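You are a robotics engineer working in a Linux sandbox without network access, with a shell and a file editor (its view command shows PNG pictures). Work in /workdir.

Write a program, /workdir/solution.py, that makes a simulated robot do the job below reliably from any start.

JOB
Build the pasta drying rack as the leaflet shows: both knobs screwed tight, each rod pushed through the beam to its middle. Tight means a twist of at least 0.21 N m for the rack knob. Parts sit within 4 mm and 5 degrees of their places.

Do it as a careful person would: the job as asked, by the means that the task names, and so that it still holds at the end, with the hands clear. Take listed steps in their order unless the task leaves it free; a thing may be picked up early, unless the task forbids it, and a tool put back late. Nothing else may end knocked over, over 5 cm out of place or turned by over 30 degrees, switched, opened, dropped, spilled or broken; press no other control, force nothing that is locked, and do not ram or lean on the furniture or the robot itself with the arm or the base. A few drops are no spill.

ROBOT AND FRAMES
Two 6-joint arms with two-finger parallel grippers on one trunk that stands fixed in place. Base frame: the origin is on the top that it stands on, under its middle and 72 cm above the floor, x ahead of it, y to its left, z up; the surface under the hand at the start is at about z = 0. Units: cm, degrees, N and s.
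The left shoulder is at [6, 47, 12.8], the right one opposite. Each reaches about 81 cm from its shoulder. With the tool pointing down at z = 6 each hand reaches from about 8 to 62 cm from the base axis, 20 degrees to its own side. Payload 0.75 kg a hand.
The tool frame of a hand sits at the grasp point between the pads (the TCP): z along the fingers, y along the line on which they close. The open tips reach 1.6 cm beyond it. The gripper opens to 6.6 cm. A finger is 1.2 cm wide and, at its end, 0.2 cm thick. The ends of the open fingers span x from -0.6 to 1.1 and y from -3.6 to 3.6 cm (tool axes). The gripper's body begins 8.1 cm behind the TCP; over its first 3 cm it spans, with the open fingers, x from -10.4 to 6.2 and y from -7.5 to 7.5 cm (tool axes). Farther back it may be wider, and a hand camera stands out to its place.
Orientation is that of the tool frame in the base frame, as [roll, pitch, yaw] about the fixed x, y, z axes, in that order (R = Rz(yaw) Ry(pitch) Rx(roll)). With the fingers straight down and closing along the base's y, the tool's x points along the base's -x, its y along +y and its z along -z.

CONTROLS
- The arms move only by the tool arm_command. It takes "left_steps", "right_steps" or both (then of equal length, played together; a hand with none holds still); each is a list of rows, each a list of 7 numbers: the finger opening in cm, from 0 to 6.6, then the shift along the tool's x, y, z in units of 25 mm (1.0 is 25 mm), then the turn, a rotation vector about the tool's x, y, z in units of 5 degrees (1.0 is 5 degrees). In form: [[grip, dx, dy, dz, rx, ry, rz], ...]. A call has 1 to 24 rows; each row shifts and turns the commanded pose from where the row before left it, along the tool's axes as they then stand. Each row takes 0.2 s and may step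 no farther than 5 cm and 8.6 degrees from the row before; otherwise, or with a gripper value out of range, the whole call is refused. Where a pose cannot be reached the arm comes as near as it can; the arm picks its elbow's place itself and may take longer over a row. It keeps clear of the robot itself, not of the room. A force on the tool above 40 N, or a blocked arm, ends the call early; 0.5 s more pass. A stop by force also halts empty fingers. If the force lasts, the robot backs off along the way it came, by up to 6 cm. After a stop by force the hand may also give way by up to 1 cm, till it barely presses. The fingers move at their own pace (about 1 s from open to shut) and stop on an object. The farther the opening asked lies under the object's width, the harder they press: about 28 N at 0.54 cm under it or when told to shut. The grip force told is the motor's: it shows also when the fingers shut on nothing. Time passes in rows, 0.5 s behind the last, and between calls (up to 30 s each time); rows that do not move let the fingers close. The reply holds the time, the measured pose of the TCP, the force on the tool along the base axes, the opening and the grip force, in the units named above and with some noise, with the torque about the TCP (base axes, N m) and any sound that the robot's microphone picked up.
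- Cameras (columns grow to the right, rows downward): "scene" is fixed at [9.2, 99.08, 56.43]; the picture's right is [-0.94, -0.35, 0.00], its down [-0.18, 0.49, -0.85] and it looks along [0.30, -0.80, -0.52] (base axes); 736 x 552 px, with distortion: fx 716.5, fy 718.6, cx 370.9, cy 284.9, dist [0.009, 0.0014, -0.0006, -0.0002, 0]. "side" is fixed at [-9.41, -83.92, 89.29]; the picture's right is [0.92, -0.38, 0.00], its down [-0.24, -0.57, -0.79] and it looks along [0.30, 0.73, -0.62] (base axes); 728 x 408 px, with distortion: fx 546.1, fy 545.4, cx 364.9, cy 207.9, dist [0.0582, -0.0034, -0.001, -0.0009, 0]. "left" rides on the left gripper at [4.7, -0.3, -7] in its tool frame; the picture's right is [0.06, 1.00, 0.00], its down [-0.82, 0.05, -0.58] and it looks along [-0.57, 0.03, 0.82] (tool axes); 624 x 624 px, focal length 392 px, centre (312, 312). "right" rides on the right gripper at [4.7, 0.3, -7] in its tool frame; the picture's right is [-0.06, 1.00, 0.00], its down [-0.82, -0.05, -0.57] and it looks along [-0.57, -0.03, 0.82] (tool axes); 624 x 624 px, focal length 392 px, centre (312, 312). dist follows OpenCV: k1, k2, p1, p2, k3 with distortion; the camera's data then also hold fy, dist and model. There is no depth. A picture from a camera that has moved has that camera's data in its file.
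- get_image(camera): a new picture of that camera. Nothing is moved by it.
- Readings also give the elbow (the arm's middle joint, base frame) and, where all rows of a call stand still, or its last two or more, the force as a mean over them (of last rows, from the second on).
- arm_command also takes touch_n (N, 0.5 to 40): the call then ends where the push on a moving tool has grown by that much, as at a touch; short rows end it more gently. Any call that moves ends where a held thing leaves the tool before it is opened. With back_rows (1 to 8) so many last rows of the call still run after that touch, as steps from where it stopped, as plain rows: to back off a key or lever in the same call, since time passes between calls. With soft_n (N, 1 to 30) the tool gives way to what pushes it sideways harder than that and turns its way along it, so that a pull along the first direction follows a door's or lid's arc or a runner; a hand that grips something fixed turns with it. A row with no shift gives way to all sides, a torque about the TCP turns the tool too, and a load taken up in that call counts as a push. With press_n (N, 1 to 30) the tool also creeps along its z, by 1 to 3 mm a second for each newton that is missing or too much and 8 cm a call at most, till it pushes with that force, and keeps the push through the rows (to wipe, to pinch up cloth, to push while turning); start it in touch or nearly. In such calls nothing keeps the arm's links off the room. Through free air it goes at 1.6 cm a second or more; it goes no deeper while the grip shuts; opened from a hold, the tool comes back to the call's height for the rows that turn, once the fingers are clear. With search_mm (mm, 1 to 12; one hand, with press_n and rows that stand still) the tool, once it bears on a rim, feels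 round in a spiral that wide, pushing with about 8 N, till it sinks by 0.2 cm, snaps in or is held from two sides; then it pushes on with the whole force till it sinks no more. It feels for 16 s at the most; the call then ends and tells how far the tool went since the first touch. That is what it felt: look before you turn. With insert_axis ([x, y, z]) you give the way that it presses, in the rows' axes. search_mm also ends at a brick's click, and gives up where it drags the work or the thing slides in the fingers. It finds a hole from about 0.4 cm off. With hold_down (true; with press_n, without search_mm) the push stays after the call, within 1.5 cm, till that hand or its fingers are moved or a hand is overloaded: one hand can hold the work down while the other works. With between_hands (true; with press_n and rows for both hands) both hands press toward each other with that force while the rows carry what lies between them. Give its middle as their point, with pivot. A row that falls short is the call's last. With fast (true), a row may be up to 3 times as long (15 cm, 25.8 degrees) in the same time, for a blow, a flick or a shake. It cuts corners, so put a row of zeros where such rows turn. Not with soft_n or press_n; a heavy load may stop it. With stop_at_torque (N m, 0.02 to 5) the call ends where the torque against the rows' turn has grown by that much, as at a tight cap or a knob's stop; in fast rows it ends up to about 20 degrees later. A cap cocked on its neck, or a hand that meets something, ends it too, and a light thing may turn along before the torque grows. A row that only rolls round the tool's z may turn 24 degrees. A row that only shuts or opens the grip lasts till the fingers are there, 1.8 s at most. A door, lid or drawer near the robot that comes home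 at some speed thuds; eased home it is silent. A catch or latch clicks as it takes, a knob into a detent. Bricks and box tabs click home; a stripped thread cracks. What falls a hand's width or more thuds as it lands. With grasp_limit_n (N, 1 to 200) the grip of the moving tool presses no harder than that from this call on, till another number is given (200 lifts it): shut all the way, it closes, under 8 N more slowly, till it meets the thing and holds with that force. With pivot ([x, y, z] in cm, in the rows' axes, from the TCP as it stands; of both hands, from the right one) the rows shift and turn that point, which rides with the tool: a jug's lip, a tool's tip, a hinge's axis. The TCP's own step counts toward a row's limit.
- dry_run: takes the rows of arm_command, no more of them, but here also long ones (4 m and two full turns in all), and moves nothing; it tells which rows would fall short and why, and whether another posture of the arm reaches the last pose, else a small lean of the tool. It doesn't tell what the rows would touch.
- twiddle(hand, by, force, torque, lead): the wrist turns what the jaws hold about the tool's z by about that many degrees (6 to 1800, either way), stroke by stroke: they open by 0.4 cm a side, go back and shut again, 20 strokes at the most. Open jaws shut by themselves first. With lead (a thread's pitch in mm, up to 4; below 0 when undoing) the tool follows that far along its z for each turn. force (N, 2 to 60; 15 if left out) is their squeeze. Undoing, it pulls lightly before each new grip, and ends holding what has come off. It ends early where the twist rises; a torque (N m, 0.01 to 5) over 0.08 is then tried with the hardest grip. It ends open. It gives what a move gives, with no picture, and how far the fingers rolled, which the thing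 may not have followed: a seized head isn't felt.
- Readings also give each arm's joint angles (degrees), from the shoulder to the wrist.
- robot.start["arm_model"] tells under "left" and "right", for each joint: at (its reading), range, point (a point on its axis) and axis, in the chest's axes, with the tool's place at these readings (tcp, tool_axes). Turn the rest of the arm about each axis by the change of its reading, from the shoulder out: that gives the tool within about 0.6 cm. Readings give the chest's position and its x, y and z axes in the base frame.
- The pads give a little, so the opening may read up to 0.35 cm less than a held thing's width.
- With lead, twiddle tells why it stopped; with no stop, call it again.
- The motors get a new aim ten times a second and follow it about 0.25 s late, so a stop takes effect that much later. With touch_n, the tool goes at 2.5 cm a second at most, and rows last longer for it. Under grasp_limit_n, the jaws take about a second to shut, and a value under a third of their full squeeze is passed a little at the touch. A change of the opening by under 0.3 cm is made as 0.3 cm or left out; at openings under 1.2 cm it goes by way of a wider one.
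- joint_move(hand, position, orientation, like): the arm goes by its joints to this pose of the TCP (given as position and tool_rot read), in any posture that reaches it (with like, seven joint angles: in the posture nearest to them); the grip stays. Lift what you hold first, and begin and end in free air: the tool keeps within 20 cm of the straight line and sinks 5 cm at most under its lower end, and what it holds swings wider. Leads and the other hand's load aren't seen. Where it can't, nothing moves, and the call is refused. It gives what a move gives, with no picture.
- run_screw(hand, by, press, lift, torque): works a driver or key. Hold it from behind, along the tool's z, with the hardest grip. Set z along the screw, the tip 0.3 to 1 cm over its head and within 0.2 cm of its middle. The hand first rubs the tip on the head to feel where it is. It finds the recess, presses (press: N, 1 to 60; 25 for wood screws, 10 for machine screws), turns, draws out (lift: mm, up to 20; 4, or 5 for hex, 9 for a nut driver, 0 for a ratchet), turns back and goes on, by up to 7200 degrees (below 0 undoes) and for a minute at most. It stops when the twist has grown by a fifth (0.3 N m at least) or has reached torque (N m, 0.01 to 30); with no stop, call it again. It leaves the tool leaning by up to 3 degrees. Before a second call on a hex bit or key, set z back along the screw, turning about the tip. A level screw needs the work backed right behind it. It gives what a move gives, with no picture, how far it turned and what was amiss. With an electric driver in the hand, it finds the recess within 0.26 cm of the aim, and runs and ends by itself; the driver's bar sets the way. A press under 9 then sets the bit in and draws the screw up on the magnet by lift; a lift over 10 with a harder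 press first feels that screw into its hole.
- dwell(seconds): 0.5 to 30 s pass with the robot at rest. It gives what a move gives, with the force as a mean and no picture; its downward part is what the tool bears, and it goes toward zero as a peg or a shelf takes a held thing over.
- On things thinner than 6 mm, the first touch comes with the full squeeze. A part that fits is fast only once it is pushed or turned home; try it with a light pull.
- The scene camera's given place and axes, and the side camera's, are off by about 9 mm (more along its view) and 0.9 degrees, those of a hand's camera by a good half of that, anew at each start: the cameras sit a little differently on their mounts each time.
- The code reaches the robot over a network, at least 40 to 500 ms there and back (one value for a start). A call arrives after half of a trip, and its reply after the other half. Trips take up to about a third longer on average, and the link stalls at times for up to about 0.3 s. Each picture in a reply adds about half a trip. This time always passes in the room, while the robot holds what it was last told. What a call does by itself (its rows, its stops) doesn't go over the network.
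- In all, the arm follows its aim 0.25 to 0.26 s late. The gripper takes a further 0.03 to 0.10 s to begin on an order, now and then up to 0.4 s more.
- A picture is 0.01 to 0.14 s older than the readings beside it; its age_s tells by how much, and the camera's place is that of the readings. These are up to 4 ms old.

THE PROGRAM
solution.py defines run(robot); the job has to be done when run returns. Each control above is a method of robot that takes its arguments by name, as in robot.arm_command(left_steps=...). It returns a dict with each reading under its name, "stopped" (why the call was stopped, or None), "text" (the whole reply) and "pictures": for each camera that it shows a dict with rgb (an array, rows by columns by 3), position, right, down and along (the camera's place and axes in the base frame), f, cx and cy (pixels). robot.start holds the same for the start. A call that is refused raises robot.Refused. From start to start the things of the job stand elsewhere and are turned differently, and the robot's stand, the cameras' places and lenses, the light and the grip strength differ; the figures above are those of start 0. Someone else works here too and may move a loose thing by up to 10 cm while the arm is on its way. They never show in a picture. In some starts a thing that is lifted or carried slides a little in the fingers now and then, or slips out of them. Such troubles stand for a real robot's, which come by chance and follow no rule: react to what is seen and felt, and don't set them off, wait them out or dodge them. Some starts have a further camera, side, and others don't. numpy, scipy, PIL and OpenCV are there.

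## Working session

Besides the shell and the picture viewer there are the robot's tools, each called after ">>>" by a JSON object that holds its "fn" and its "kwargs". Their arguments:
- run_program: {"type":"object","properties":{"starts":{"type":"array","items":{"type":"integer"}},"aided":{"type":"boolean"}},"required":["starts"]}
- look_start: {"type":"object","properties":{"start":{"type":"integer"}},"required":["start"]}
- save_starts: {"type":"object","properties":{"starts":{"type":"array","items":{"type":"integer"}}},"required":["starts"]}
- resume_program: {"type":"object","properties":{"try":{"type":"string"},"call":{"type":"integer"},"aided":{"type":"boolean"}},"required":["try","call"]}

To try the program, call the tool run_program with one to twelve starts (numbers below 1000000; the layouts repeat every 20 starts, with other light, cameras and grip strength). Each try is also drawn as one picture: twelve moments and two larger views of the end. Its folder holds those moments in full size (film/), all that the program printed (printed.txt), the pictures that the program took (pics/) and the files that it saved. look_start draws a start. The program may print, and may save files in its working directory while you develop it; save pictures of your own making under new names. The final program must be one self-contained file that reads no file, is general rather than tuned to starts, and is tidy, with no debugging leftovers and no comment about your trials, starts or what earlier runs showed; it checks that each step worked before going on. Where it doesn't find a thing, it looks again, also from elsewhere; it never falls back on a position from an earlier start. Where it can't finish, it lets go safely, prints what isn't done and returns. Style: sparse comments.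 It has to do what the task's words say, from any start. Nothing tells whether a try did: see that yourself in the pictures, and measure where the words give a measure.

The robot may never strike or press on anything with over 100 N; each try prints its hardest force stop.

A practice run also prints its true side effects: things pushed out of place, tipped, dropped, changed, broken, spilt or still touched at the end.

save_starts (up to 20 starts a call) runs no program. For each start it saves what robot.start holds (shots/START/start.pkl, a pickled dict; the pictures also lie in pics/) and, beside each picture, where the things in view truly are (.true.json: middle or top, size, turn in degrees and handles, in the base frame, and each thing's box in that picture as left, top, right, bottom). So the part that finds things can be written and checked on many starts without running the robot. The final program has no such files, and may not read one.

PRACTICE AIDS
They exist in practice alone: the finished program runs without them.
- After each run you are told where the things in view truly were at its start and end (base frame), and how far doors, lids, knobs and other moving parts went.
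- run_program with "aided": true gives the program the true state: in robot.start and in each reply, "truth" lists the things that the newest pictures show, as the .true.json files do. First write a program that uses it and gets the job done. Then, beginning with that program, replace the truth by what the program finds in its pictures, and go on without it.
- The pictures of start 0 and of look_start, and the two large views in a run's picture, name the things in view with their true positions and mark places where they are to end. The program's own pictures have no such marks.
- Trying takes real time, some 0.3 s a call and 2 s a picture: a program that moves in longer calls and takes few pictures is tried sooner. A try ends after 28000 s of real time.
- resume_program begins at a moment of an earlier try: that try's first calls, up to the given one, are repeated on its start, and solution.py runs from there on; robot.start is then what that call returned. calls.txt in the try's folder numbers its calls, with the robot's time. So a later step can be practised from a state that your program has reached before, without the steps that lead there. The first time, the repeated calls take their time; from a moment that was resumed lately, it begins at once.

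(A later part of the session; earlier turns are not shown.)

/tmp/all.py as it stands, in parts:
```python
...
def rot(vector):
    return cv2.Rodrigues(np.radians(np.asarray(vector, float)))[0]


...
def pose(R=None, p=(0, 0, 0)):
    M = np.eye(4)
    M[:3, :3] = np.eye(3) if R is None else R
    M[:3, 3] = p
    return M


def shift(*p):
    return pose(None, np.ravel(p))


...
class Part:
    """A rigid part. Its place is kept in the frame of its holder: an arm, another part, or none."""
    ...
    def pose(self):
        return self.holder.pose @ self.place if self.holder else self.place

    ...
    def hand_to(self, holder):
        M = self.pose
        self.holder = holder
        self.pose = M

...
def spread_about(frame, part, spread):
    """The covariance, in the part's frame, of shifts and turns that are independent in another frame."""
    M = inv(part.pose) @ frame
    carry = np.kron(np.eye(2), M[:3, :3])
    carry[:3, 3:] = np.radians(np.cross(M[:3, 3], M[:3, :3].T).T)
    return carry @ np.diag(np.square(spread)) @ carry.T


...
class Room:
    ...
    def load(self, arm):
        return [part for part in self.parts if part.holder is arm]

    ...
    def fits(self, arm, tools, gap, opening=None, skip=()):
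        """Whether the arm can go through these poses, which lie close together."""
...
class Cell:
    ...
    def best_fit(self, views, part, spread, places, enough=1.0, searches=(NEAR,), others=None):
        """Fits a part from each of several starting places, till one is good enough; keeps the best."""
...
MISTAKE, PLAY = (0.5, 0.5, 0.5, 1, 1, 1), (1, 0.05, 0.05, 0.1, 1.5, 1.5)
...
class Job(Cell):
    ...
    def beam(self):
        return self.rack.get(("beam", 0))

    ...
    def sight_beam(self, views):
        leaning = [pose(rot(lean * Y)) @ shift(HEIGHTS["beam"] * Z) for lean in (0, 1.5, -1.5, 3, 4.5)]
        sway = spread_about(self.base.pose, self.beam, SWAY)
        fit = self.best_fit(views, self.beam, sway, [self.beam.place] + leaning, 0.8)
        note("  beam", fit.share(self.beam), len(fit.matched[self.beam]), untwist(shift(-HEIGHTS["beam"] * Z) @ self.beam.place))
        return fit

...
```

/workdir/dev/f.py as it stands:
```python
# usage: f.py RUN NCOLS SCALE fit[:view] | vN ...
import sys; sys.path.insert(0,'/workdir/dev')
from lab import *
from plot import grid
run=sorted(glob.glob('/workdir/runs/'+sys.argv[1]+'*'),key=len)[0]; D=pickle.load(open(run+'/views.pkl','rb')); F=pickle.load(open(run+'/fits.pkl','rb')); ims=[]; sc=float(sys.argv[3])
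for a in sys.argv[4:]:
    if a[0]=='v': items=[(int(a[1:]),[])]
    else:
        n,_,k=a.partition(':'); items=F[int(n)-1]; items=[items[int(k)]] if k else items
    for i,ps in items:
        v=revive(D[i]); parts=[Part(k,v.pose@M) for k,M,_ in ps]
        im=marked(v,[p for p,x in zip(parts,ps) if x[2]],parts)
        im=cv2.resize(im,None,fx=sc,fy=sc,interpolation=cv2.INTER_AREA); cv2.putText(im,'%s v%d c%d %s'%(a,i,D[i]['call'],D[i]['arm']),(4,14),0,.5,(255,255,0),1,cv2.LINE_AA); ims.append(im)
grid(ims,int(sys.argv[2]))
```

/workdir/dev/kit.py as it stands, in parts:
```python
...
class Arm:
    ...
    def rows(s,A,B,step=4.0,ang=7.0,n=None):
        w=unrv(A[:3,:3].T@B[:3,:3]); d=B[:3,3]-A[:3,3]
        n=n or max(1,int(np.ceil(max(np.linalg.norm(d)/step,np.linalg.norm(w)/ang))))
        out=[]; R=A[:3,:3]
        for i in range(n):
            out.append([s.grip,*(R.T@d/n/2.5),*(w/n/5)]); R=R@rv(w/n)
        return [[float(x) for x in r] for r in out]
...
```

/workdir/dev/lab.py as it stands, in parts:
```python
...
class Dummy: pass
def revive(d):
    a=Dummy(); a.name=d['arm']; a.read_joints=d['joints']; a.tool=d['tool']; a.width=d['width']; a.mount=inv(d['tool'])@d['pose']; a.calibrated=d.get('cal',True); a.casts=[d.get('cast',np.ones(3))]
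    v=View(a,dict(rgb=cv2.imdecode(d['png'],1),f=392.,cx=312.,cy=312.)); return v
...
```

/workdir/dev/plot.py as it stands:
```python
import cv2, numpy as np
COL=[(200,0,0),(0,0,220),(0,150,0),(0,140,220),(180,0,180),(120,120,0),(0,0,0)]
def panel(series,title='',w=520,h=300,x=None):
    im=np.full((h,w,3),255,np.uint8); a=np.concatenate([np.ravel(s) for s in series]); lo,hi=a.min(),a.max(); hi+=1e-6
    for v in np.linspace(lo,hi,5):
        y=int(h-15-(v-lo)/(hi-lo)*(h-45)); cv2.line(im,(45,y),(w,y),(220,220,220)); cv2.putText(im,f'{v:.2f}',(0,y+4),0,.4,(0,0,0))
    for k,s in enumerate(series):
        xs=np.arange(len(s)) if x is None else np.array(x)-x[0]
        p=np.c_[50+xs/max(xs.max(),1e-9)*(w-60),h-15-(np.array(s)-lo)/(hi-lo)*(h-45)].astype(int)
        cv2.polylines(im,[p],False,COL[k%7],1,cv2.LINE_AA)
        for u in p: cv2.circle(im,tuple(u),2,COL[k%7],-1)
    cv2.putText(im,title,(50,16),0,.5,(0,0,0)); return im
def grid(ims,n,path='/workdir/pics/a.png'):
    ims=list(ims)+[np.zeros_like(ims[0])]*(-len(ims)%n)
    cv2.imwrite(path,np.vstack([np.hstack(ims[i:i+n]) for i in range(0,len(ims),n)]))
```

```bash
cd /workdir; cat > dev/t38.py <<'E'
import re,glob,sys,numpy as np
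np.set_printoptions(suppress=True,linewidth=160,precision=2)
def nums(s): return [float(x) for x in re.findall(r'-?\d+\.?\d*(?:e-?\d+)?',s)]
R=[]
for d in sorted(sum([glob.glob(f'/workdir/runs/{r}_start*') for r in sys.argv[1:]],[])):
    L=open(d+'/printed.txt').read().split('\n'); V=[l for l in L if l.startswith('VERDICT')]
    if not V or '?' in V[0] or d.endswith('047_start41'): continue
    T=nums(V[0].split('rods')[1].split('twists')[0]); rows={}; first={}; sl=None; rev={}; shifted=False
    for l in L:
        if 'the last look' in l: shifted=True
        if '  slide' in l and not l.split('slide')[1].strip().startswith('['): sl=nums(l.split('slide')[1])[1]
        if 'inspect rod' in l:
            n=nums(l.split('inspect rod')[1]); rows[n[0]]=(sl,n[4],shifted)
            if n[2]>.55 and abs(n[4])>.25: print(d[-7:],'y',n[0],'slide',sl,'inspect',n[4],'share',n[2],n[1])
        if '  review' in l: n=nums(l.split('review')[1]); rev[n[0]]=n[1]
    for t,y in zip(T,sorted(rows)[::-1]):
        if not rows[y][2]: R.append((y,t,rows[y][0],rows[y][1],rev[y]))
R=np.array(R)
print(len(R),'truth',R[:,1].mean().round(3),R[:,1].std().round(3))
for k,n in((2,'slide'),(3,'inspect'),(4,'review')): e=R[:,k]-R[:,1]; print(n,'mean',e.mean().round(3),'sd',e.std().round(3),'range',e.min().round(2),e.max().round(2),'by y',np.array([e[R[:,0]==y].mean() for y in sorted(set(R[:,0]))]))
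e=R[:,3]-R[:,4]; print('insp-rev',e.mean(),e.std(),e.min(),e.max())
E
python dev/t38.py 046 047; for s in 43 44 52; do grep -B9 -A1 "not in its hole" runs/047_start$s/printed.txt | cut -c1-150; echo; done
```

```text
start40 y -7.2 slide 0.11 inspect 0.28 share 1.0 123.0
start40 y -7.2 slide 0.11 inspect 0.28 share 0.99 118.0
start42 y 3.6 slide -0.02 inspect 0.35 share 0.9 114.0
start42 y 3.6 slide -0.02 inspect 0.34 share 0.98 121.0
start42 y 0.0 slide 0.53 inspect 0.68 share 0.94 113.0
start42 y 0.0 slide 0.53 inspect 0.88 share 0.98 121.0
start42 y 0.0 slide 0.51 inspect 0.91 share 0.99 123.0
start42 y 0.0 slide 0.51 inspect 0.92 share 1.0 122.0
start42 y 3.6 slide -0.0 inspect 0.29 share 0.98 120.0
start42 y 7.2 slide -0.06 inspect 0.44 share 0.99 123.0
start42 y 7.2 slide 0.11 inspect 0.36 share 0.91 114.0
start42 y 7.2 slide 0.11 inspect 0.37 share 0.9 114.0
start42 y 7.2 slide 0.01 inspect 0.31 share 0.9 114.0
start42 y 7.2 slide 0.01 inspect 0.27 share 0.98 120.0
start43 y 3.6 slide 0.08 inspect 0.29 share 0.98 122.0
start43 y 3.6 slide 0.08 inspect 0.36 share 0.98 121.0
start43 y 3.6 slide 0.07 inspect 0.31 share 0.98 118.0
start43 y 3.6 slide 0.07 inspect 0.29 share 0.98 120.0
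start43 y -3.6 slide -0.09 inspect 0.27 share 1.0 121.0
start43 y -3.6 slide -0.09 inspect 0.26 share 0.99 124.0
start43 y -10.8 slide -2.49 inspect -1.24 share 0.62 71.0
start48 y -3.6 slide -0.01 inspect 0.31 share 0.99 125.0
start51 y -10.8 slide -1.52 inspect -1.52 share 0.9 108.0
start51 y -10.8 slide -1.52 inspect -1.52 share 0.97 117.0
start52 y 3.6 slide 0.02 inspect -7.35 share 0.96 119.0
start52 y -3.6 slide -1.82 inspect -3.98 share 1.0 123.0
start52 y -3.6 slide -1.82 inspect -3.95 share 0.96 115.0
start52 y -3.6 slide -0.73 inspect 0.98 share 0.98 124.0
start52 y -3.6 slide -0.73 inspect 0.99 share 1.0 125.0
start52 y 0.0 slide 0.03 inspect 0.58 share 0.98 122.0
start52 y 3.6 slide 0.11 inspect 0.29 share 0.99 123.0
74 truth 0.052 0.094
slide mean -0.075 sd 0.112 range -0.56 0.15 by y [-0.06 -0.06 -0.05 -0.09 -0.08 -0.1  -0.09]
inspect mean 0.001 sd 0.052 range -0.13 0.14 by y [ 0.03 -0.    0.01 -0.03 -0.01  0.02 -0.01]
review mean 0.022 sd 0.061 range -0.13 0.15 by y [ 0.04  0.03  0.02  0.04 -0.    0.02  0.  ]
insp-rev -0.020945945945945947 0.05685849954097569 -0.16 0.14
f657   slide -4.83 -4.82 [-0.01  0.24  0.  ]
f658   beam 0.89 109 [ 0.08  0.01 -0.13  0.01 -0.46  0.23]
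f661   rod 0.73 87 0.09 [-3.63  0.05  0.1  -0.    1.76 -0.82]
f661   slide -3.63 -3.63 [-0.02  0.2   0.02]
f662   beam 0.9 110 [ 0.09  0.02 -0.15  0.02 -0.52  0.26]
f665   rod 0.73 90 0.1 [-2.49  0.04  0.08 -0.    2.02 -1.03]
f665   slide -2.43 -2.49 [ 0.02  0.17 -0.01]
f666   beam 0.87 110 [ 0.1   0.01 -0.17  0.03 -0.58  0.29]
f669   rod 0.45 50 0.15 [-1.35  0.02  0.03  0.    0.03 -0.07]
rod 7: the rod is not in its hole
f669   anchor right True [-0.14  0.21  1.16  0.56 -1.44  0.33]

f513   slide -3.02 -3.09 [-0.02  0.19  0.11]
f514   beam 0.95 115 [-0.02  0.21 -0.17 -0.07 -0.26  0.08]
f517   rod 0.72 87 0.11 [-2.02  0.02  0.03 -0.    1.24 -0.77]
f517   slide -1.82 -2.02 [0.13 0.19 0.12]
f518   beam 0.97 114 [-0.02  0.22 -0.21 -0.08 -0.32  0.13]
f521   rod 0.72 87 0.12 [-0.79  0.    0.01 -0.    1.24 -0.74]
f521   slide -0.62 -0.79 [0.1  0.12 0.15]
f522   beam 0.85 59 [ 0.11  0.22 -0.23 -0.07 -0.03  0.13]
f525   rod 0.41 42 0.18 [-0.12  0.01  0.02  0.   -0.33  0.14]
rod 7: the rod is not in its hole
f525   anchor right True [-0.09  0.24  1.2   0.36 -1.57  0.35]

f264   beam 0.91 153 [ 0.03 -0.22 -0.09 -0.19  1.19 -0.13]
f264   step 5.4 5.43 0.04
f265   hole [-7.89  0.08 -0.  ]
f265   rolls 14 (0, 0)
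f266   both 1.0 0.87 0.0 [-0.08 -0.17  0.06 -0.06  0.83 -0.13] [-0.07  0.02 -0.1   0.05 -0.07 -0.06]
f269   rod 0.58 124 0.04 [-7.92  0.04 -0.1   0.   -0.88  0.12]
f269   light 0.96 2.9
f270   beam 0.91 99 [ 0.05 -0.19  0.02 -0.06  1.1  -0.19]
f273   rod 0.38 43 0.07 [-7.32 -0.01 -0.02  0.   -0.38  0.28]
rod 3: the rod is not in its hole
f274   base 0.94 [-0.07  0.04 -0.    0.1   0.12  0.05]
```

```bash
cd /workdir; sed -n '/^## rod 3/,/^## rod 6/p' runs/047_start52/printed.txt | grep -v -E "found|anchor|locate|grasp off|in hand|  step" | cut -c1-130 | awk '/  beam /{b=$0; sub(/.*beam /,"",b); next} /  rod /{r=$0; sub(/.*rod /,"",r); if($0~/inspect/){print}; next} /slide/{print $1,$3,$4,"| rod",r,"| beam",b; next} {print}' | cut -c1-200
```

```text
## rod 3
f255   rolls 4 (0, 0)
f257   both 0.96 0.93 0.86 [ 0.02 -0.08 -0.   -0.11  1.14 -0.16] [ 0.09 -0.13 -0.06 -0.07 -0.23  0.12]
f259   both 0.97 0.95 0.84 [ 0.02 -0.12  0.02 -0.1   1.16 -0.17] [ 0.1  -0.08 -0.05  0.02 -0.23  0.13]
f265   hole [-7.89  0.08 -0.  ]
f265   rolls 14 (0, 0)
f266   both 1.0 0.87 0.0 [-0.08 -0.17  0.06 -0.06  0.83 -0.13] [-0.07  0.02 -0.1   0.05 -0.07 -0.06]
f269   light 0.96 2.9
rod 3: the rod is not in its hole
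f274   base 0.94 [-0.07  0.04 -0.    0.1   0.12  0.05]
f284   rack 0.94 180 [ 0.16  0.03  0.01 -0.01 -0.08 -0.19]
f296   inspect rod 3.6 119 0.96 0.07 [-7.35 -0.05 -0.1  -0.   -2.41 -0.17]
f296   rolls 14 (0, 0)
f297   both 0.96 0.93 0.0 [-0.05 -0.16  0.05 -0.04  0.64 -0.19] [-0.01 -0.01 -0.05  0.02 -0.08 -0.04]
f300   light 0.86 26.7
f304 -5.94 -6.17 | rod 0.84 106 0.07 [-6.17 -0.09 -0.1   0.   -0.95  0.81] | beam 0.96 134 [-0.06 -0.18  0.03 -0.04  0.69 -0.19]
f308 -4.74 -4.97 | rod 0.83 103 0.07 [-4.97 -0.08 -0.11  0.   -1.31  0.86] | beam 0.94 132 [-0.07 -0.19  0.03 -0.04  0.71 -0.18]
f312 -3.54 -3.75 | rod 0.83 105 0.08 [-3.75 -0.05 -0.09  0.   -1.43  0.76] | beam 0.94 132 [-0.08 -0.2   0.04 -0.05  0.73 -0.18]
f316 -2.34 -2.55 | rod 0.83 105 0.1 [-2.55 -0.03 -0.06  0.   -1.42  0.71] | beam 0.95 135 [-0.09 -0.21  0.04 -0.06  0.73 -0.17]
f320 -1.14 -1.64 | rod 0.83 105 0.11 [-1.64 -0.03 -0.05 -0.   -2.23  1.04] | beam 0.93 167 [ 0.13 -0.21  0.06 -0.07  1.33 -0.2 ]
f324 0.06 -0.57 | rod 0.74 91 0.12 [-0.57 -0.   -0.    0.   -0.16  0.25] | beam 0.95 135 [-0.11 -0.22  0.07 -0.06  0.78 -0.2 ]
f328 0.64 0.11 | rod 0.68 83 0.13 [ 0.11  0.    0.01 -0.    0.24 -0.06] | beam 0.95 135 [-0.12 -0.22  0.07 -0.05  0.73 -0.18]
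f329   rack 1.0 177 [ 0.1  -0.02 -0.01  0.01 -0.12 -0.14]
f341   inspect rod 3.6 121 0.98 0.11 [ 0.2   0.   -0.02  0.   -0.09  0.43]
== checkpoint c10 call 675 t 1330.9
## rod 4
f343   rolls 4 (0, 0)
f345   both 0.98 0.96 0.92 [ 0.04 -0.1  -0.02 -0.06  1.27 -0.19] [ 0.11 -0.11 -0.06 -0.09 -0.27  0.12]
f347   both 0.96 0.96 0.9 [ 0.06 -0.14  0.02 -0.06  1.36 -0.19] [ 0.13 -0.06 -0.06 -0.05 -0.27  0.17]
f353   hole [-7.9   0.07 -0.08]
f353   rolls 14 (0, 0)
f354   both 0.96 0.9 0.0 [-0.04 -0.16  0.05 -0.06  0.56 -0.15] [-0.    0.01 -0.09  0.01 -0.16 -0.04]
f357   light 0.86 26.7
f361 -6.55 -6.65 | rod 0.84 105 0.07 [-6.65 -0.12 -0.07 -0.   -0.57  0.99] | beam 0.92 92 [ 0.01 -0.1  -0.02 -0.11  0.68 -0.09]
f365 -5.35 -5.48 | rod 0.85 105 0.07 [-5.48 -0.04 -0.04  0.   -0.36  0.38] | beam 0.94 94 [ 0.02 -0.08 -0.07 -0.14  0.7  -0.07]
f369 -4.15 -4.27 | rod 0.85 104 0.08 [-4.27 -0.06 -0.06  0.   -0.77  0.78] | beam 0.92 94 [ 0.03 -0.07 -0.12 -0.16  0.69 -0.07]
f373 -2.95 -3.03 | rod 0.84 104 0.1 [-3.03 -0.03 -0.04  0.   -0.93  0.71] | beam 0.92 91 [ 0.03 -0.06 -0.16 -0.18  0.68 -0.07]
f377 -1.75 -1.75 | rod 0.83 104 0.11 [-1.75 -0.03 -0.03  0.   -0.71  0.69] | beam 0.9 90 [ 0.04 -0.05 -0.2  -0.2   0.71 -0.06]
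f381 -0.55 -0.59 | rod 0.84 104 0.13 [-0.59 -0.01 -0.02  0.   -0.78  0.49] | beam 0.9 81 [ 0.05 -0.04 -0.23 -0.22  0.76 -0.05]
f385 0.04 -0.14 | rod 0.82 102 0.14 [-0.14 -0.   -0.01 -0.    0.69 -0.28] | beam 0.84 81 [ 0.06 -0.04 -0.26 -0.23  0.81 -0.05]
f389 0.17 0.18 | rod 0.81 101 0.14 [ 0.18 -0.01 -0.02  0.   -0.67  0.53] | beam 0.83 82 [ 0.06 -0.03 -0.29 -0.25  0.86 -0.05]
f393 -0.0 -0.14 | rod 0.82 102 0.14 [-0.14 -0.01 -0.02  0.   -0.25  0.3 ] | beam 0.89 81 [ 0.05 -0.03 -0.31 -0.26  0.82 -0.05]
f397 0.14 0.09 | rod 0.83 104 0.14 [ 0.09 -0.01 -0.01  0.   -0.02  0.08] | beam 0.85 83 [ 0.07 -0.03 -0.33 -0.28  0.87 -0.03]
f398   rack 0.95 181 [ 0.04 -0.   -0.02  0.   -0.07 -0.19]
f410   inspect rod 0.0 124 0.98 0.12 [ 0.15 -0.   -0.03  0.    0.01  0.38]
== checkpoint c11 call 751 t 1457.1
## rod 5
f415   rolls 3 (0, 0)
f417   both 0.99 0.93 0.9 [ 0.04 -0.09 -0.01 -0.06  1.06 -0.13] [ 0.17 -0.13 -0.05 -0.06 -0.25  0.13]
f419   both 0.98 0.94 0.89 [ 0.05 -0.12  0.01 -0.05  1.18 -0.14] [ 0.11 -0.08 -0.08 -0.06 -0.22  0.18]
f425   hole [-7.67  0.08 -0.02]
f425   rolls 13 (0, 0)
f426   both 0.99 0.93 0.0 [ 0.04 -0.13  0.04  0.01  1.1  -0.1 ] [ 0.17 -0.06 -0.04 -0.06 -0.33  0.04]
f429   light 0.96 4.7
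f433 -6.38 -6.51 | rod 0.84 106 0.07 [-6.51 -0.13 -0.14 -0.   -1.09  1.01] | beam 0.95 145 [ 0.02 -0.17 -0.02  0.03  1.22 -0.16]
f437 -5.18 -5.28 | rod 0.84 106 0.07 [-5.28 -0.11 -0.13 -0.   -1.29  1.06] | beam 0.95 144 [ 0.01 -0.17 -0.05  0.02  1.34 -0.17]
f441 -3.98 -4.05 | rod 0.84 106 0.08 [-4.05 -0.1  -0.13 -0.   -1.74  1.29] | beam 0.97 136 [ 0.01 -0.16 -0.07  0.01  1.39 -0.16]
f446 -2.78 -2.86 | rod 0.86 106 0.1 [-2.86 -0.06 -0.08 -0.   -1.32  1.04] | beam 0.82 73 [ 0.64 -0.12 -0.05  0.07  1.63 -0.07]
f454 -1.58 -1.82 | rod 0.84 101 0.12 [-1.82 -0.07 -0.09 -0.   -1.81  1.39] | beam 0.91 82 [ 1.38 -0.15 -0.19  0.01  3.52  0.83]
f455   rack 1.0 199 [ 0.41 -0.08 -0.04  0.02 -0.07  0.83]
f467   inspect rod -3.6 123 1.0 0.08 [-3.98 -0.01 -0.06 -0.   -2.24 -0.35]
rod 5: not right yet
f468   base 0.94 [-0.17 -0.03 -0.    0.08  0.2   0.19]
f477   rack 0.99 185 [ 0.15  0.01 -0.03  0.03 -0.06 -0.16]
f489   inspect rod -3.6 115 0.96 0.1 [-3.95 -0.03 -0.05 -0.   -1.57  0.93]
f489   rolls 13 (0, 0)
f490   both 0.99 0.94 0.0 [ 0.07 -0.02  0.06  0.01  0.96 -0.12] [ 0.14 -0.21 -0.08 -0.26 -0.25  0.15]
f493   light 0.88 26.4
f497 -2.67 -2.76 | rod 0.84 104 0.1 [-2.76 -0.06 -0.08  0.   -1.49  1.04] | beam 0.94 139 [ 0.14 -0.02  0.01 -0.    1.25 -0.16]
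f501 -1.47 -1.55 | rod 0.84 106 0.11 [-1.55 -0.03 -0.05  0.   -1.53  1.  ] | beam 0.94 141 [ 0.14 -0.01 -0.02 -0.02  1.34 -0.16]
f505 -0.27 -0.79 | rod 0.83 105 0.13 [-0.79 -0.03 -0.04  0.   -1.96  1.45] | beam 0.96 80 [ 0.46 -0.01 -0.04 -0.04  2.06 -0.14]
f509 0.52 -0.8 | rod 0.84 105 0.14 [-0.8  -0.02 -0.03  0.   -2.13  1.56] | beam 0.89 84 [ 0.97  0.   -0.07 -0.06  3.22 -0.11]
f513 1.32 -0.73 | rod 0.87 108 0.12 [-0.73 -0.02 -0.03  0.   -1.87  1.47] | beam 0.88 87 [ 1.2   0.01 -0.08 -0.08  3.75 -0.08]
f514   rack 0.99 203 [ 0.07  0.02 -0.04  0.01 -0.05 -0.13]
f526   inspect rod -3.6 124 0.98 0.11 [ 0.98  0.   -0.03 -0.    0.46  0.28]
rod 5: not right yet
f527   base 0.93 [-0.15 -0.04  0.01  0.03  0.22  0.12]
f534   rack 0.98 190 [ 0.12  0.06 -0.01  0.01 -0.06 -0.14]
f546   inspect rod -3.6 125 1.0 0.1 [ 0.99 -0.   -0.02 -0.    0.57  0.57]
f546   rolls 14 (0, 0)
f547   both 0.98 0.92 0.0 [ 0.03 -0.11  0.1   0.03  0.93 -0.13] [ 0.16 -0.18 -0.05 -0.18 -0.26  0.09]
f550   light 0.88 27.0
f554 0.0 -0.09 | rod 0.84 106 0.14 [-0.09 -0.01 -0.02  0.   -0.55  0.6 ] | beam 0.96 80 [ 0.05 -0.09  0.09  0.02  1.05 -0.09]
f555   rack 0.98 176 [ 0.06 -0.03 -0.06  0.03 -0.01 -0.07]
f567   inspect rod -3.6 125 0.99 0.11 [-0.09 -0.01 -0.02 -0.    0.26  0.32]
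== checkpoint c12 call 934 t 1785.7
## rod 6
```

```bash
cd /workdir/dev; python - <<'E'
import subprocess,cv2,numpy as np
ims=[]
for a in (['047_start43','667'],['047_start44','523'],['047_start52','271'],['047_start41','567'],['047_start42','0'],):
    if a[1]=='0': continue
    subprocess.run(['python','f.py',a[0],'1','1',a[1]]); ims.append(cv2.imread('/workdir/pics/a.png'))
cv2.imwrite('/workdir/pics/a.png',np.vstack([np.hstack(ims[:2]),np.hstack(ims[2:])]))
E
grep -A3 -B1 " w 0.86 26.7" ../runs/047_start52/trace.txt | head -24 | cut -c1-200; grep -h "light" ../runs/047*/printed.txt | awk '{print ($4>15)?"hard":"light"}' | sort | uniq -c
```

```text
653 arm l 3 1302.6 [12.25, 27.59, 24.3] [83.4, -31.7, 0.0, 117.0, -11.5, 92.2, 83.0] F [-0.3, 1.6, -3.1] w 2.78 0.0 [-0.4 -0.3 -0.3  0.1  0.6 -0.3]
654 arm l 1 1304.8 [12.43, 27.58, 24.34] [83.0, -31.6, 0.0, 117.0, -11.5, 92.2, 83.2] F [-0.9, 1.5, 1.0] w 0.86 26.7 [-0.5 -0.3 -0.4  0.1  0.8 -0.2]
655 arm l 3 1306.1 [12.38, 27.66, 24.76] [83.0, -31.8, 0.0, 116.3, -11.4, 92.9, 83.2] F [-0.3, 0.6, -2.5] w 0.94 6.0 [-0.5 -0.3 -0.4  0.1  0.8 -0.2]
656 arm l 7 1308.2 [13.53, 27.62, 24.72] [79.7, -31.5, 0.0, 116.2, -11.5, 91.9, 80.2] F [-0.6, 2.1, -1.1] w 0.94 5.3 [-0.5 -0.3 -0.4  0.1  0.8 -0.2]
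658 arm l 7 1310.8 [14.77, 27.58, 24.6] [76.3, -30.9, 0.0, 116.0, -11.2, 91.0, 76.8] F [-1.3, 1.6, -1.0] w 0.94 5.3 [-0.5 -0.3 -0.4  0.1  0.8 -0.2]
--
723 arm l 3 1422.4 [11.55, 23.93, 23.99] [86.2, -24.8, 0.0, 112.9, -11.6, 90.2, 86.7] F [0.3, -2.5, 2.3] w 2.76 0.1 [-0.1 -0.6 -0.   0.   0.2  0.1]
724 arm l 1 1424.5 [11.55, 23.94, 23.97] [86.2, -24.8, 0.0, 112.9, -11.6, 90.2, 86.8] F [1.0, -0.4, 0.5] w 0.86 26.7 [-0.2 -0.6  0.   0.1  0.2 -0.1]
725 arm l 4 1426.0 [11.67, 24.02, 24.57] [85.9, -24.8, 0.0, 111.8, -11.6, 91.4, 86.1] F [0.1, -0.3, -1.6] w 0.94 5.7 [-0.2 -0.6  0.   0.1  0.2 -0.1]
726 arm l 7 1428.2 [12.82, 23.94, 24.58] [83.0, -24.3, 0.0, 111.3, -11.5, 91.0, 83.3] F [-0.1, 2.8, -2.0] w 0.94 5.3 [-0.2 -0.6  0.   0.1  0.2 -0.1]
728 arm l 8 1430.9 [14.04, 24.01, 24.67] [80.0, -24.3, 0.0, 111.1, -11.2, 90.3, 80.3] F [-1.0, 1.9, -1.8] w 0.94 5.5 [-0.2 -0.6  0.   0.1  0.2 -0.1]
     46 hard
     94 light
```

View /workdir/pics/a.png

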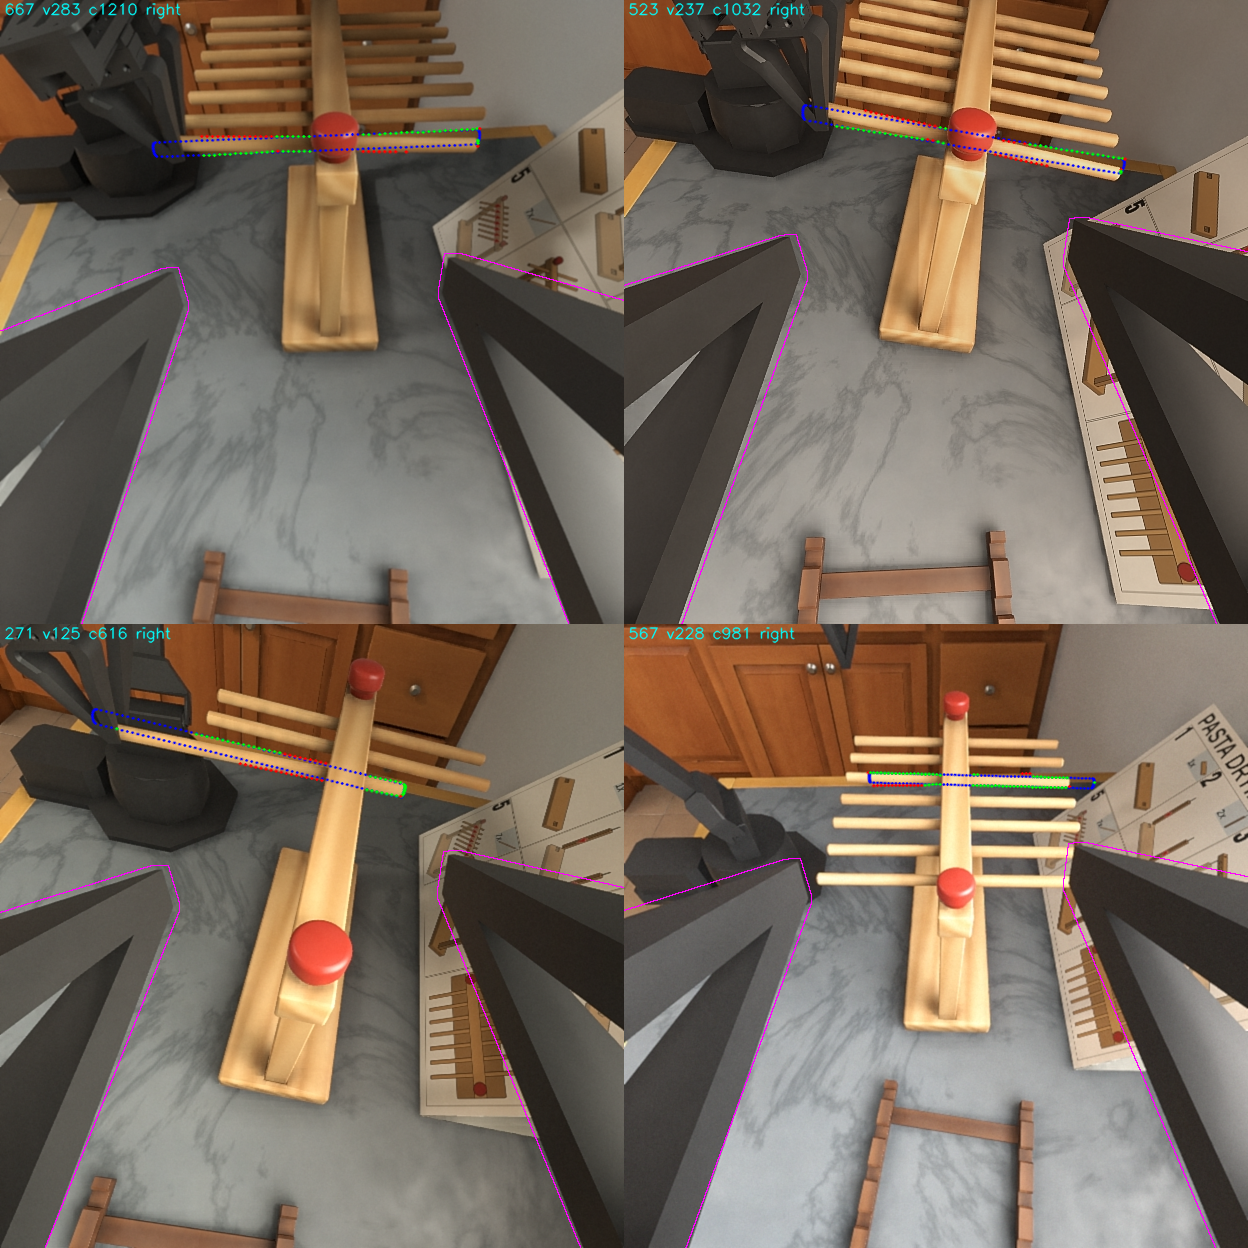

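```bash
cd /workdir/dev; python f.py 047_start41 3 .7 565 557 558 564 571:0 571:1
```

```text
(no output)
```

View /workdir/pics/a.png

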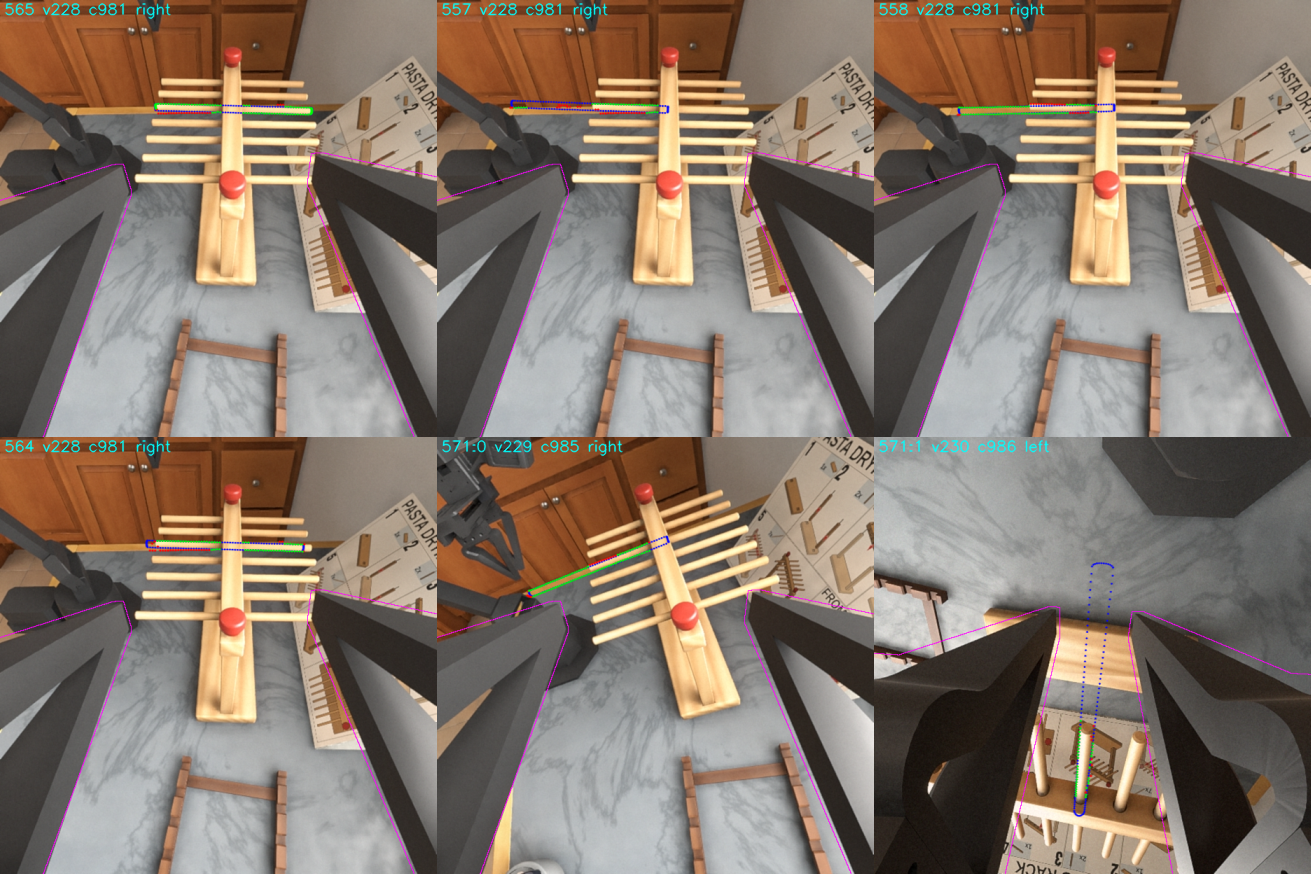

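```bash
cd /workdir; cat > dev/s.sh <<'E'
#!/bin/bash
# s.sh RUN_startS "from" "to"
sed -n "/^## $2/,/^## $3/p" /workdir/runs/$1/printed.txt | grep -v -E "found|anchor|locate|grasp off|in hand|  step|  rack|  base|rolls" | cut -c1-130 | awk '/  beam /{b=$0; sub(/.*beam /,"",b); next} /  rod /{r=$0; sub(/.*rod /,"",r); next} /slide/{h=$0; sub(/.*\[/,"[",h); print $1,$3,"| rod",r,"| beam",b,"| hand",h; next} {print}' | sed 's/  */ /g' | cut -c1-200
E
chmod +x dev/s.sh; dev/s.sh 047_start42 "rod 4" "rod 5" | tail -32; dev/s.sh 047_start51 "rod 7" "the last" | tail -22
```

```text
f406 hole [-7.89 -0.06 0.05]
f407 both 0.96 0.92 0.0 [ 0.01 -0.13 0.02 -0.01 -0.57 0.08] [-0.03 0.09 0.05 0.07 0.05 0.07]
f410 light 0.96 2.0
f414 -6.59 | rod 0.86 107 0.07 [-6.67 -0.01 -0.03 -0. 0.11 -0.06] | beam 0.94 130 [ 0. -0.19 -0.04 0.02 -0.64 0.02] | hand [-0.03 -0.31 -0.02]
f418 -5.39 | rod 0.86 106 0.07 [-5.53 -0.02 -0.05 0. -0.23 0.03] | beam 0.94 131 [-0. -0.2 -0.07 0.02 -0.71 -0. ] | hand [ 0.04 -0.23 0.12]
f422 -4.19 | rod 0.86 106 0.08 [-4.39 -0.01 -0.03 -0. -0. -0.09] | beam 0.94 130 [ 0. -0.2 -0.1 0.01 -0.76 -0.01] | hand [ 0.03 -0.22 0.06]
f426 -2.99 | rod 0.84 105 0.09 [-3.3 -0.01 -0.03 0. -0.13 0.02] | beam 0.91 128 [ 0.09 -0.21 -0.1 0.02 -0.54 -0. ] | hand [ 0. -0.31 -0.01]
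f431 -1.79 | rod 0.81 102 0.1 [-3.12 -0.03 -0.04 0. -0.09 0.18] | beam 0.81 81 [ 0.34 -0.18 -0.07 0.08 0.67 0.12] | hand [ 0.07 -0.36 0.01]
f435 -0.59 | rod 0.82 101 0.11 [-1.81 -0.01 -0.02 -0. 0.39 -0.18] | beam 0.85 83 [ 0.33 -0.25 -0.1 0.09 0.58 0.23] | hand [ 0.01 -0.31 0.04]
f439 0.61 | rod 0.81 102 0.13 [-0.76 -0.01 -0.02 -0. 0.5 -0.12] | beam 0.81 83 [ 0.36 -0.27 -0.1 0.09 0.58 0.23] | hand [ 0.11 -0.29 0.05]
f447 1.37 | rod 0.82 103 0.14 [-0.45 -0.02 -0.04 0. 0.09 0.28] | beam 0.81 78 [ 0.6 -0.24 -0.08 0.11 1.57 0.3 ] | hand [ 0.27 -0.33 -0.03]
f451 1.82 | rod 0.82 102 0.14 [ 0.6 -0.01 -0.03 -0. 0.98 -0.51] | beam 0.82 132 [ 0.15 -0.28 -0.1 0.12 0.38 0.31] | hand [ 0.18 -0.15 0.09]
f455 1.22 | rod 0.81 102 0.14 [ 0.62 -0.01 -0.02 -0. 0.94 -0.49] | beam 0.91 121 [-0.21 -0.31 -0.1 0.12 -0.62 0.29] | hand [-0.05 -0.21 0.29]
f459 0.6 | rod 0.81 102 0.13 [ 0.62 -0. -0.01 -0. 1.63 -0.78] | beam 0.87 117 [-0.84 -0.3 -0.11 0.12 -2.21 -0.01] | hand [-0. -0.13 0.36]
f463 -0.01 | rod 0.82 103 0.12 [ 0.53 -0. -0.01 -0. 2.28 -1.3 ] | beam 0.93 152 [-1.24 -0.31 -0.12 0.12 -3.31 0.25] | hand [-0.13 -0.24 0.41]
f476 inspect rod 0.0 113 0.94 0.15 [ 0.68 -0.01 -0.02 0. -0.29 0.21]
rod 4: not right yet
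f495 inspect rod 0.0 121 0.98 0.11 [ 0.88 0.02 -0.02 0. 0.25 1.03]
f496 both 0.95 0.83 0.0 [ 0.03 -0.02 -0.01 0.06 -0.45 0.13] [ 0.02 -0.01 0.03 -0.01 -0.04 0.07]
f499 light 0.68 22.8
f506 0.0 | rod 0.83 104 0.13 [ 0.55 -0.02 -0.04 -0. 2.34 -1.39] | beam 0.84 112 [-0.8 -0.01 -0.05 -0.02 -2.04 -0.3 ] | hand [-0.15 0.11 0.23]
f510 -0.55 | rod 0.85 105 0.13 [ 0.51 -0.02 -0.03 -0. 3.07 -1.82] | beam 0.9 120 [-1.24 0.02 -0.08 -0.04 -3. 0.33] | hand [-0.2 0.06 0.25]
f523 inspect rod 0.0 123 0.99 0.1 [ 0.91 0.01 -0.04 -0. 0.81 0.8 ]
rod 4: not right yet
f543 inspect rod 0.0 122 1.0 0.1 [ 0.92 0.01 -0.04 -0. 0.76 0.81]
f544 both 0.94 0.89 0.0 [ 0.01 -0.09 -0.02 0.07 -0.87 0.1 ] [-0.02 0.04 0.01 0.04 0.01 0.02]
f547 light 0.88 25.6
f551 0.0 | rod 0.83 105 0.13 [-0.15 -0.02 -0.03 0. 0.01 0.27] | beam 0.9 125 [-0.05 -0.16 -0.07 0.08 -1. 0.06] | hand [-0.09 -0.07 0.05]
f555 0.15 | rod 0.84 106 0.13 [-0.1 -0.01 -0.03 -0. 0.13 0.16] | beam 0.89 125 [-0.03 -0.17 -0.09 0.08 -0.97 0.05] | hand [ 0. -0.05 0.03]
f568 inspect rod 0.0 112 0.9 0.1 [ 0.15 -0.01 -0.03 0. -0.21 0.15]
== checkpoint c11 call 1027 t 1860.9
## rod 5
f620 both 0.98 0.9 0.85 [-0.01 0.04 -0.06 0.03 -0.52 0.27] [-0.1 0.29 0.01 0.25 0.06 -0.02]
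f622 both 0.96 0.84 0.88 [-0.03 -0.17 -0.01 -0.04 -0.47 0.25] [-0.1 0.28 0.09 0.32 0.1 0.07]
f628 hole [-7.9 -0.03 0. ]
f629 both 0.97 0.89 0.0 [-0.02 0.05 -0.08 -0.01 -0.22 0.29] [-0.16 0.27 -0.09 0.22 0.02 0.01]
f632 light 0.92 5.1
f636 -6.72 | rod 0.85 102 0.06 [-6.77 -0.07 -0.03 -0. -0.25 0.53] | beam 0.9 107 [ 0.07 0.06 -0.1 -0.02 -0.04 0.36] | hand [-0.01 0.11 -0.03]
f640 -5.52 | rod 0.85 102 0.07 [-5.54 -0.07 -0.04 0. -0.3 0.58] | beam 0.94 115 [ 0.1 0.08 -0.13 -0.02 -0. 0.41] | hand [-0.03 -0.02 -0.09]
f644 -4.32 | rod 0.85 102 0.07 [-4.31 -0.08 -0.05 -0. -0.33 0.82] | beam 0.92 115 [ 0.12 0.1 -0.16 -0.02 0.02 0.42] | hand [-0.05 -0.05 -0.07]
f648 -3.12 | rod 0.87 100 0.09 [-3.09 -0.06 -0.03 -0. -0.33 0.88] | beam 0.93 116 [ 0.13 0.13 -0.19 -0.02 0.03 0.4 ] | hand [-0.06 -0.03 -0.1 ]
f652 -1.92 | rod 0.83 98 0.11 [-1.83 -0.05 -0.03 0. -0.44 0.73] | beam 0.95 116 [ 0.14 0.14 -0.22 -0.02 0.07 0.42] | hand [-0.06 0.02 -0.06]
f661 -0.72 | rod 0.86 102 0.12 [-1.5 -0.03 -0.03 0. -1.25 0.88] | beam 0.73 47 [ 0.54 0.11 -0.23 -0.01 0.87 0.32] | hand [ 0.36 -0.07 -0.22]
f670 0.48 | rod 0.87 105 0.12 [-1.52 -0.03 -0.06 0. -1.89 1.45] | beam 0.71 49 [ 0.99 -0.1 -0.08 0.06 2.34 0.47] | hand [ 0.96 -0.28 -0.55]
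f683 inspect rod -10.8 108 0.9 0.12 [-1.52 -0.02 -0.03 0. -1.96 1.27]
rod 7: not right yet
f697 inspect rod -10.8 117 0.97 0.12 [-1.52 -0.02 -0.03 0. -1.96 1.29]
f698 both 0.93 0.93 0.0 [-0.03 0. -0.05 -0.04 -0.3 0.33] [-0.09 0.3 -0.06 0.27 0.01 0.06]
f701 light 0.96 4.8
f705 -0.34 | rod 0.78 95 0.13 [-0.32 -0. -0. 0. -0.62 0.36] | beam 0.91 116 [ 0.04 0.02 -0.07 -0.04 -0.12 0.35] | hand [0.15 0.08 0.21]
f709 -0.02 | rod 0.78 95 0.13 [-0.08 -0.01 -0.01 0. -0.62 0.37] | beam 0.95 124 [ 0.06 0.04 -0.08 -0.05 -0.09 0.43] | hand [0.23 0.04 0.2 ]
f722 inspect rod -10.8 112 0.91 0.11 [-0.12 -0.02 -0.02 -0. 0.26 0.03]
== checkpoint c14 call 1149 t 2102.3
## the last look at the rods
```

```bash
cd /workdir; cat > dev/t39.py <<'E'
import re,glob,sys,numpy as np
np.set_printoptions(suppress=True,linewidth=160,precision=2)
def nums(s): return [float(x) for x in re.findall(r'-?\d+\.?\d*(?:e-?\d+)?',s)]
A=[]
for d in sorted(sum([glob.glob(f'/workdir/runs/{r}_start*') for r in sys.argv[1:]],[])):
    L=open(d+'/printed.txt').read().split('## the last')[0].split('\n'); prev=None
    for l in L:
        if l.startswith('## '): name=l[3:]
        if '  both' in l: b0=nums(l.split('both')[1])[3:9]; prev=None; done=False
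        if '  rolls' in l: tilt=l.split('rolls')[1]
        if '  beam ' in l and 'off' not in l: b=nums(l.split('beam')[1])[2:]
        if '  rod ' in l and 'inspect' not in l: r=nums(l.split('rod')[1])
        if '  slide' in l and not l.split('slide')[1].strip().startswith('['):
            n=nums(l.split('slide')[1]); row=np.r_[n,r[7:9],np.subtract(b,b0)[[0,4]]]
            if not done:
                if abs(row[7])>.3:
                    done=True; print(d[-7:],name,tilt,'prev',prev,'now',row)
                else: A.append(row)
            prev=row
A=np.array(A); print(len(A),'aim off hx hy hz pitch yaw bx blean'); print(A.mean(0)); print(A.std(0)); print(np.percentile(np.abs(A),95,axis=0))
E
python dev/t39.py 046 047
```

```text
start42 rod 1  34 (-20, 0) prev [-1.89 -1.95  0.04  0.23  0.13  0.6  -0.58 -0.08 -0.5 ] now [-0.69 -1.56  0.11  0.09  0.15 -0.77  0.54  0.41  1.7 ]
start42 rod 4  18 (0, 0) prev [-2.99 -3.3   0.   -0.31 -0.01 -0.13  0.02  0.08  0.03] now [-1.79 -3.12  0.07 -0.36  0.01 -0.09  0.18  0.33  1.24]
start42 rod 4  19 (0, 0) prev None now [ 0.    0.55 -0.15  0.11  0.23  2.34 -1.39 -0.83 -1.59]
start43 rod 6  17 (0, 0) prev [-2.06 -2.2  -0.04 -0.07  0.3  -0.44  0.19  0.28  0.17] now [-0.86 -1.78  0.28 -0.14  0.2  -0.98  0.6   0.75  1.12]
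start50 rod 1  22 (0, 0) prev [-0.79 -1.07 -0.02  0.05 -0.02  0.76 -0.41  0.17 -0.1 ] now [ 0.28 -0.1  -0.06 -0.02  0.07  0.19 -0.16  0.35  0.26]
start51 rod 6  13 (0, 0) prev [ 0.08 -0.34  0.17 -0.02  0.15 -0.51  0.67  0.18  0.35] now [ 0.42 -0.39  0.26 -0.14  0.05 -0.98  1.03  0.36  1.19]
start51 rod 7  14 (0, 0) prev [-1.92 -1.83 -0.06  0.02 -0.06 -0.44  0.73  0.16  0.29] now [-0.72 -1.5   0.36 -0.07 -0.22 -1.25  0.88  0.56  1.09]
start52 rod 5  13 (0, 0) prev [-3.98 -4.05 -0.04 -0.02  0.21 -1.74  1.29 -0.03  0.29] now [-2.78 -2.86  0.35 -0.11 -0.02 -1.32  1.04  0.6   0.53]
start52 rod 5  13 (0, 0) prev [-1.47 -1.55  0.04  0.12  0.05 -1.53  1.    0.07  0.38] now [-0.27 -0.79  0.19 -0.01 -0.06 -1.96  1.45  0.39  1.1 ]
660 aim off hx hy hz pitch yaw bx blean
[-3.01 -3.16  0.01 -0.01  0.   -0.01  0.07  0.04  0.05]
[2.39 2.36 0.08 0.09 0.11 0.66 0.44 0.08 0.29]
[6.73 6.8  0.17 0.17 0.23 1.33 0.88 0.17 0.65]
```

```bash
cd /workdir; cat > dev/t40.py <<'E'
import sys; sys.path.insert(0,'/workdir/dev')
from lab import *
import lab,re
lab.note=lambda *a:None
def nums(s): return [float(x) for x in re.findall(r'-?\d+\.?\d*(?:e-?\d+)?',s)]
def scene(D,F,n,vi):
    "job with parts as they were after fit n; the view vi put where that fit's first view stood"
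    v=revive(D[vi]); ps=[Part(k,v.pose@M) for k,M,_ in F[n-1][0][1]]
    c=Job.__new__(Job); c.room=Dummy(); c.room.parts=ps; c.base=[p for p in ps if p.kind=='base'][0]; beam=[p for p in ps if p.kind=='beam'][0]; c.rack={('beam',0):beam}
    beam.hand_to(c.base)
    for p in ps:
        if p.kind=='post': p.hand_to(c.base)
        if p.kind=='knob' or p.kind=='rod' and p.pose[2,3]>15: p.hand_to(beam)
    return c,v
def cases(d):
    L=open(d+'/printed.txt').read().split('## the last')[0].split('\n'); out=[]; sl=None
    for l in L:
        if '  both' in l: nb=int(l.split()[0][1:])
        if '  slide' in l and not l.split('slide')[1].strip().startswith('['): sl=(nb,int(l.split()[0][1:]),nums(l.split('slide')[1])[1])
        if 'inspect rod' in l and sl:
            n=nums(l.split('inspect rod')[1])
            if abs(sl[2])<.15 and n[2]>.8: out.append((*sl,n[0],n[4]))
            sl=None
    return out
def test(d):
    D=pickle.load(open(d+'/views.pkl','rb')); F=pickle.load(open(d+'/fits.pkl','rb')); out=[]
    for nb,ns,off,y,true in cases(d):
        row=[true,off]
        for play in(PLAY,(1,.05,.05,.1,1.5,.5),(1,.02,.02,.1,1.5,.2)):
            c,v=scene(D,F,nb,F[ns-1][0][0]); rod=min([p for p in c.room.parts if p.kind=='rod' and p.holder],key=lambda p:abs(p.place[1,3]-y))
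            rod.place=shift(0,y,0); c.sight_beam([v]); rod.place=shift(0,y,0)
            f=c.best_fit([v],rod,spread_about(c.beam.pose@shift(y*Y),rod,play),[shift(0,y,0)@pose(rot(t*Y)) for t in(0,1.5,-1.5)]); row.append(rod.place[0,3])
        out.append(row)
    return d,np.array(out)
if __name__=='__main__':
    from multiprocessing import Pool
    cv2.setNumThreads(1); A=[]
    for d,o in Pool(2).imap(test,sorted(glob.glob('/workdir/runs/04[67]_start*'))):
        e=o[:,1:]-o[:,:1]; A.append(e); print(d[-7:],len(e),e.mean(0),e.std(0))
    A=np.vstack(A); print(A.mean(0),A.std(0),np.abs(A).max(0))
E
OMP_NUM_THREADS=1 python dev/t40.py
```

```text
start29 6 [-0.05 -0.11 -0.15 -0.16] [0.03 0.07 0.09 0.09]
start40 8 [-0.12 -0.09 -0.07 -0.07] [0.07 0.11 0.09 0.08]
start41 7 [-0.13 -0.16 -0.15 -0.15] [0.05 0.08 0.06 0.06]
start42 8 [-0.22 -0.22 -0.21 -0.21] [0.09 0.12 0.13 0.13]
start43 9 [-0.19 -0.19 -0.21 -0.21] [0.07 0.07 0.07 0.07]
start44 6 [-0.04 -0.1  -0.09 -0.09] [0.04 0.08 0.08 0.08]
start45 7 [ 0.01 -0.01 -0.04 -0.04] [0.05 0.03 0.06 0.07]
start46 6 [ 0.01 -0.03 -0.07 -0.04] [0.08 0.09 0.07 0.12]
start47 6 [-0.03 -0.01 -0.05 -0.05] [0.06 0.12 0.1  0.1 ]
start48 7 [-0.11 -0.13 -0.12 -0.12] [0.08 0.11 0.09 0.09]
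start50 5 [-0.11 -0.1  -0.09 -0.1 ] [0.06 0.07 0.05 0.05]
start51 6 [-0.07 -0.1  -0.08 -0.08] [0.07 0.05 0.05 0.05]
start52 7 [-0.01 -0.03 -0.06 -0.06] [0.06 0.09 0.05 0.05]
[-0.09 -0.1  -0.11 -0.11] [0.1  0.11 0.1  0.1 ] [0.37 0.46 0.47 0.47]
```

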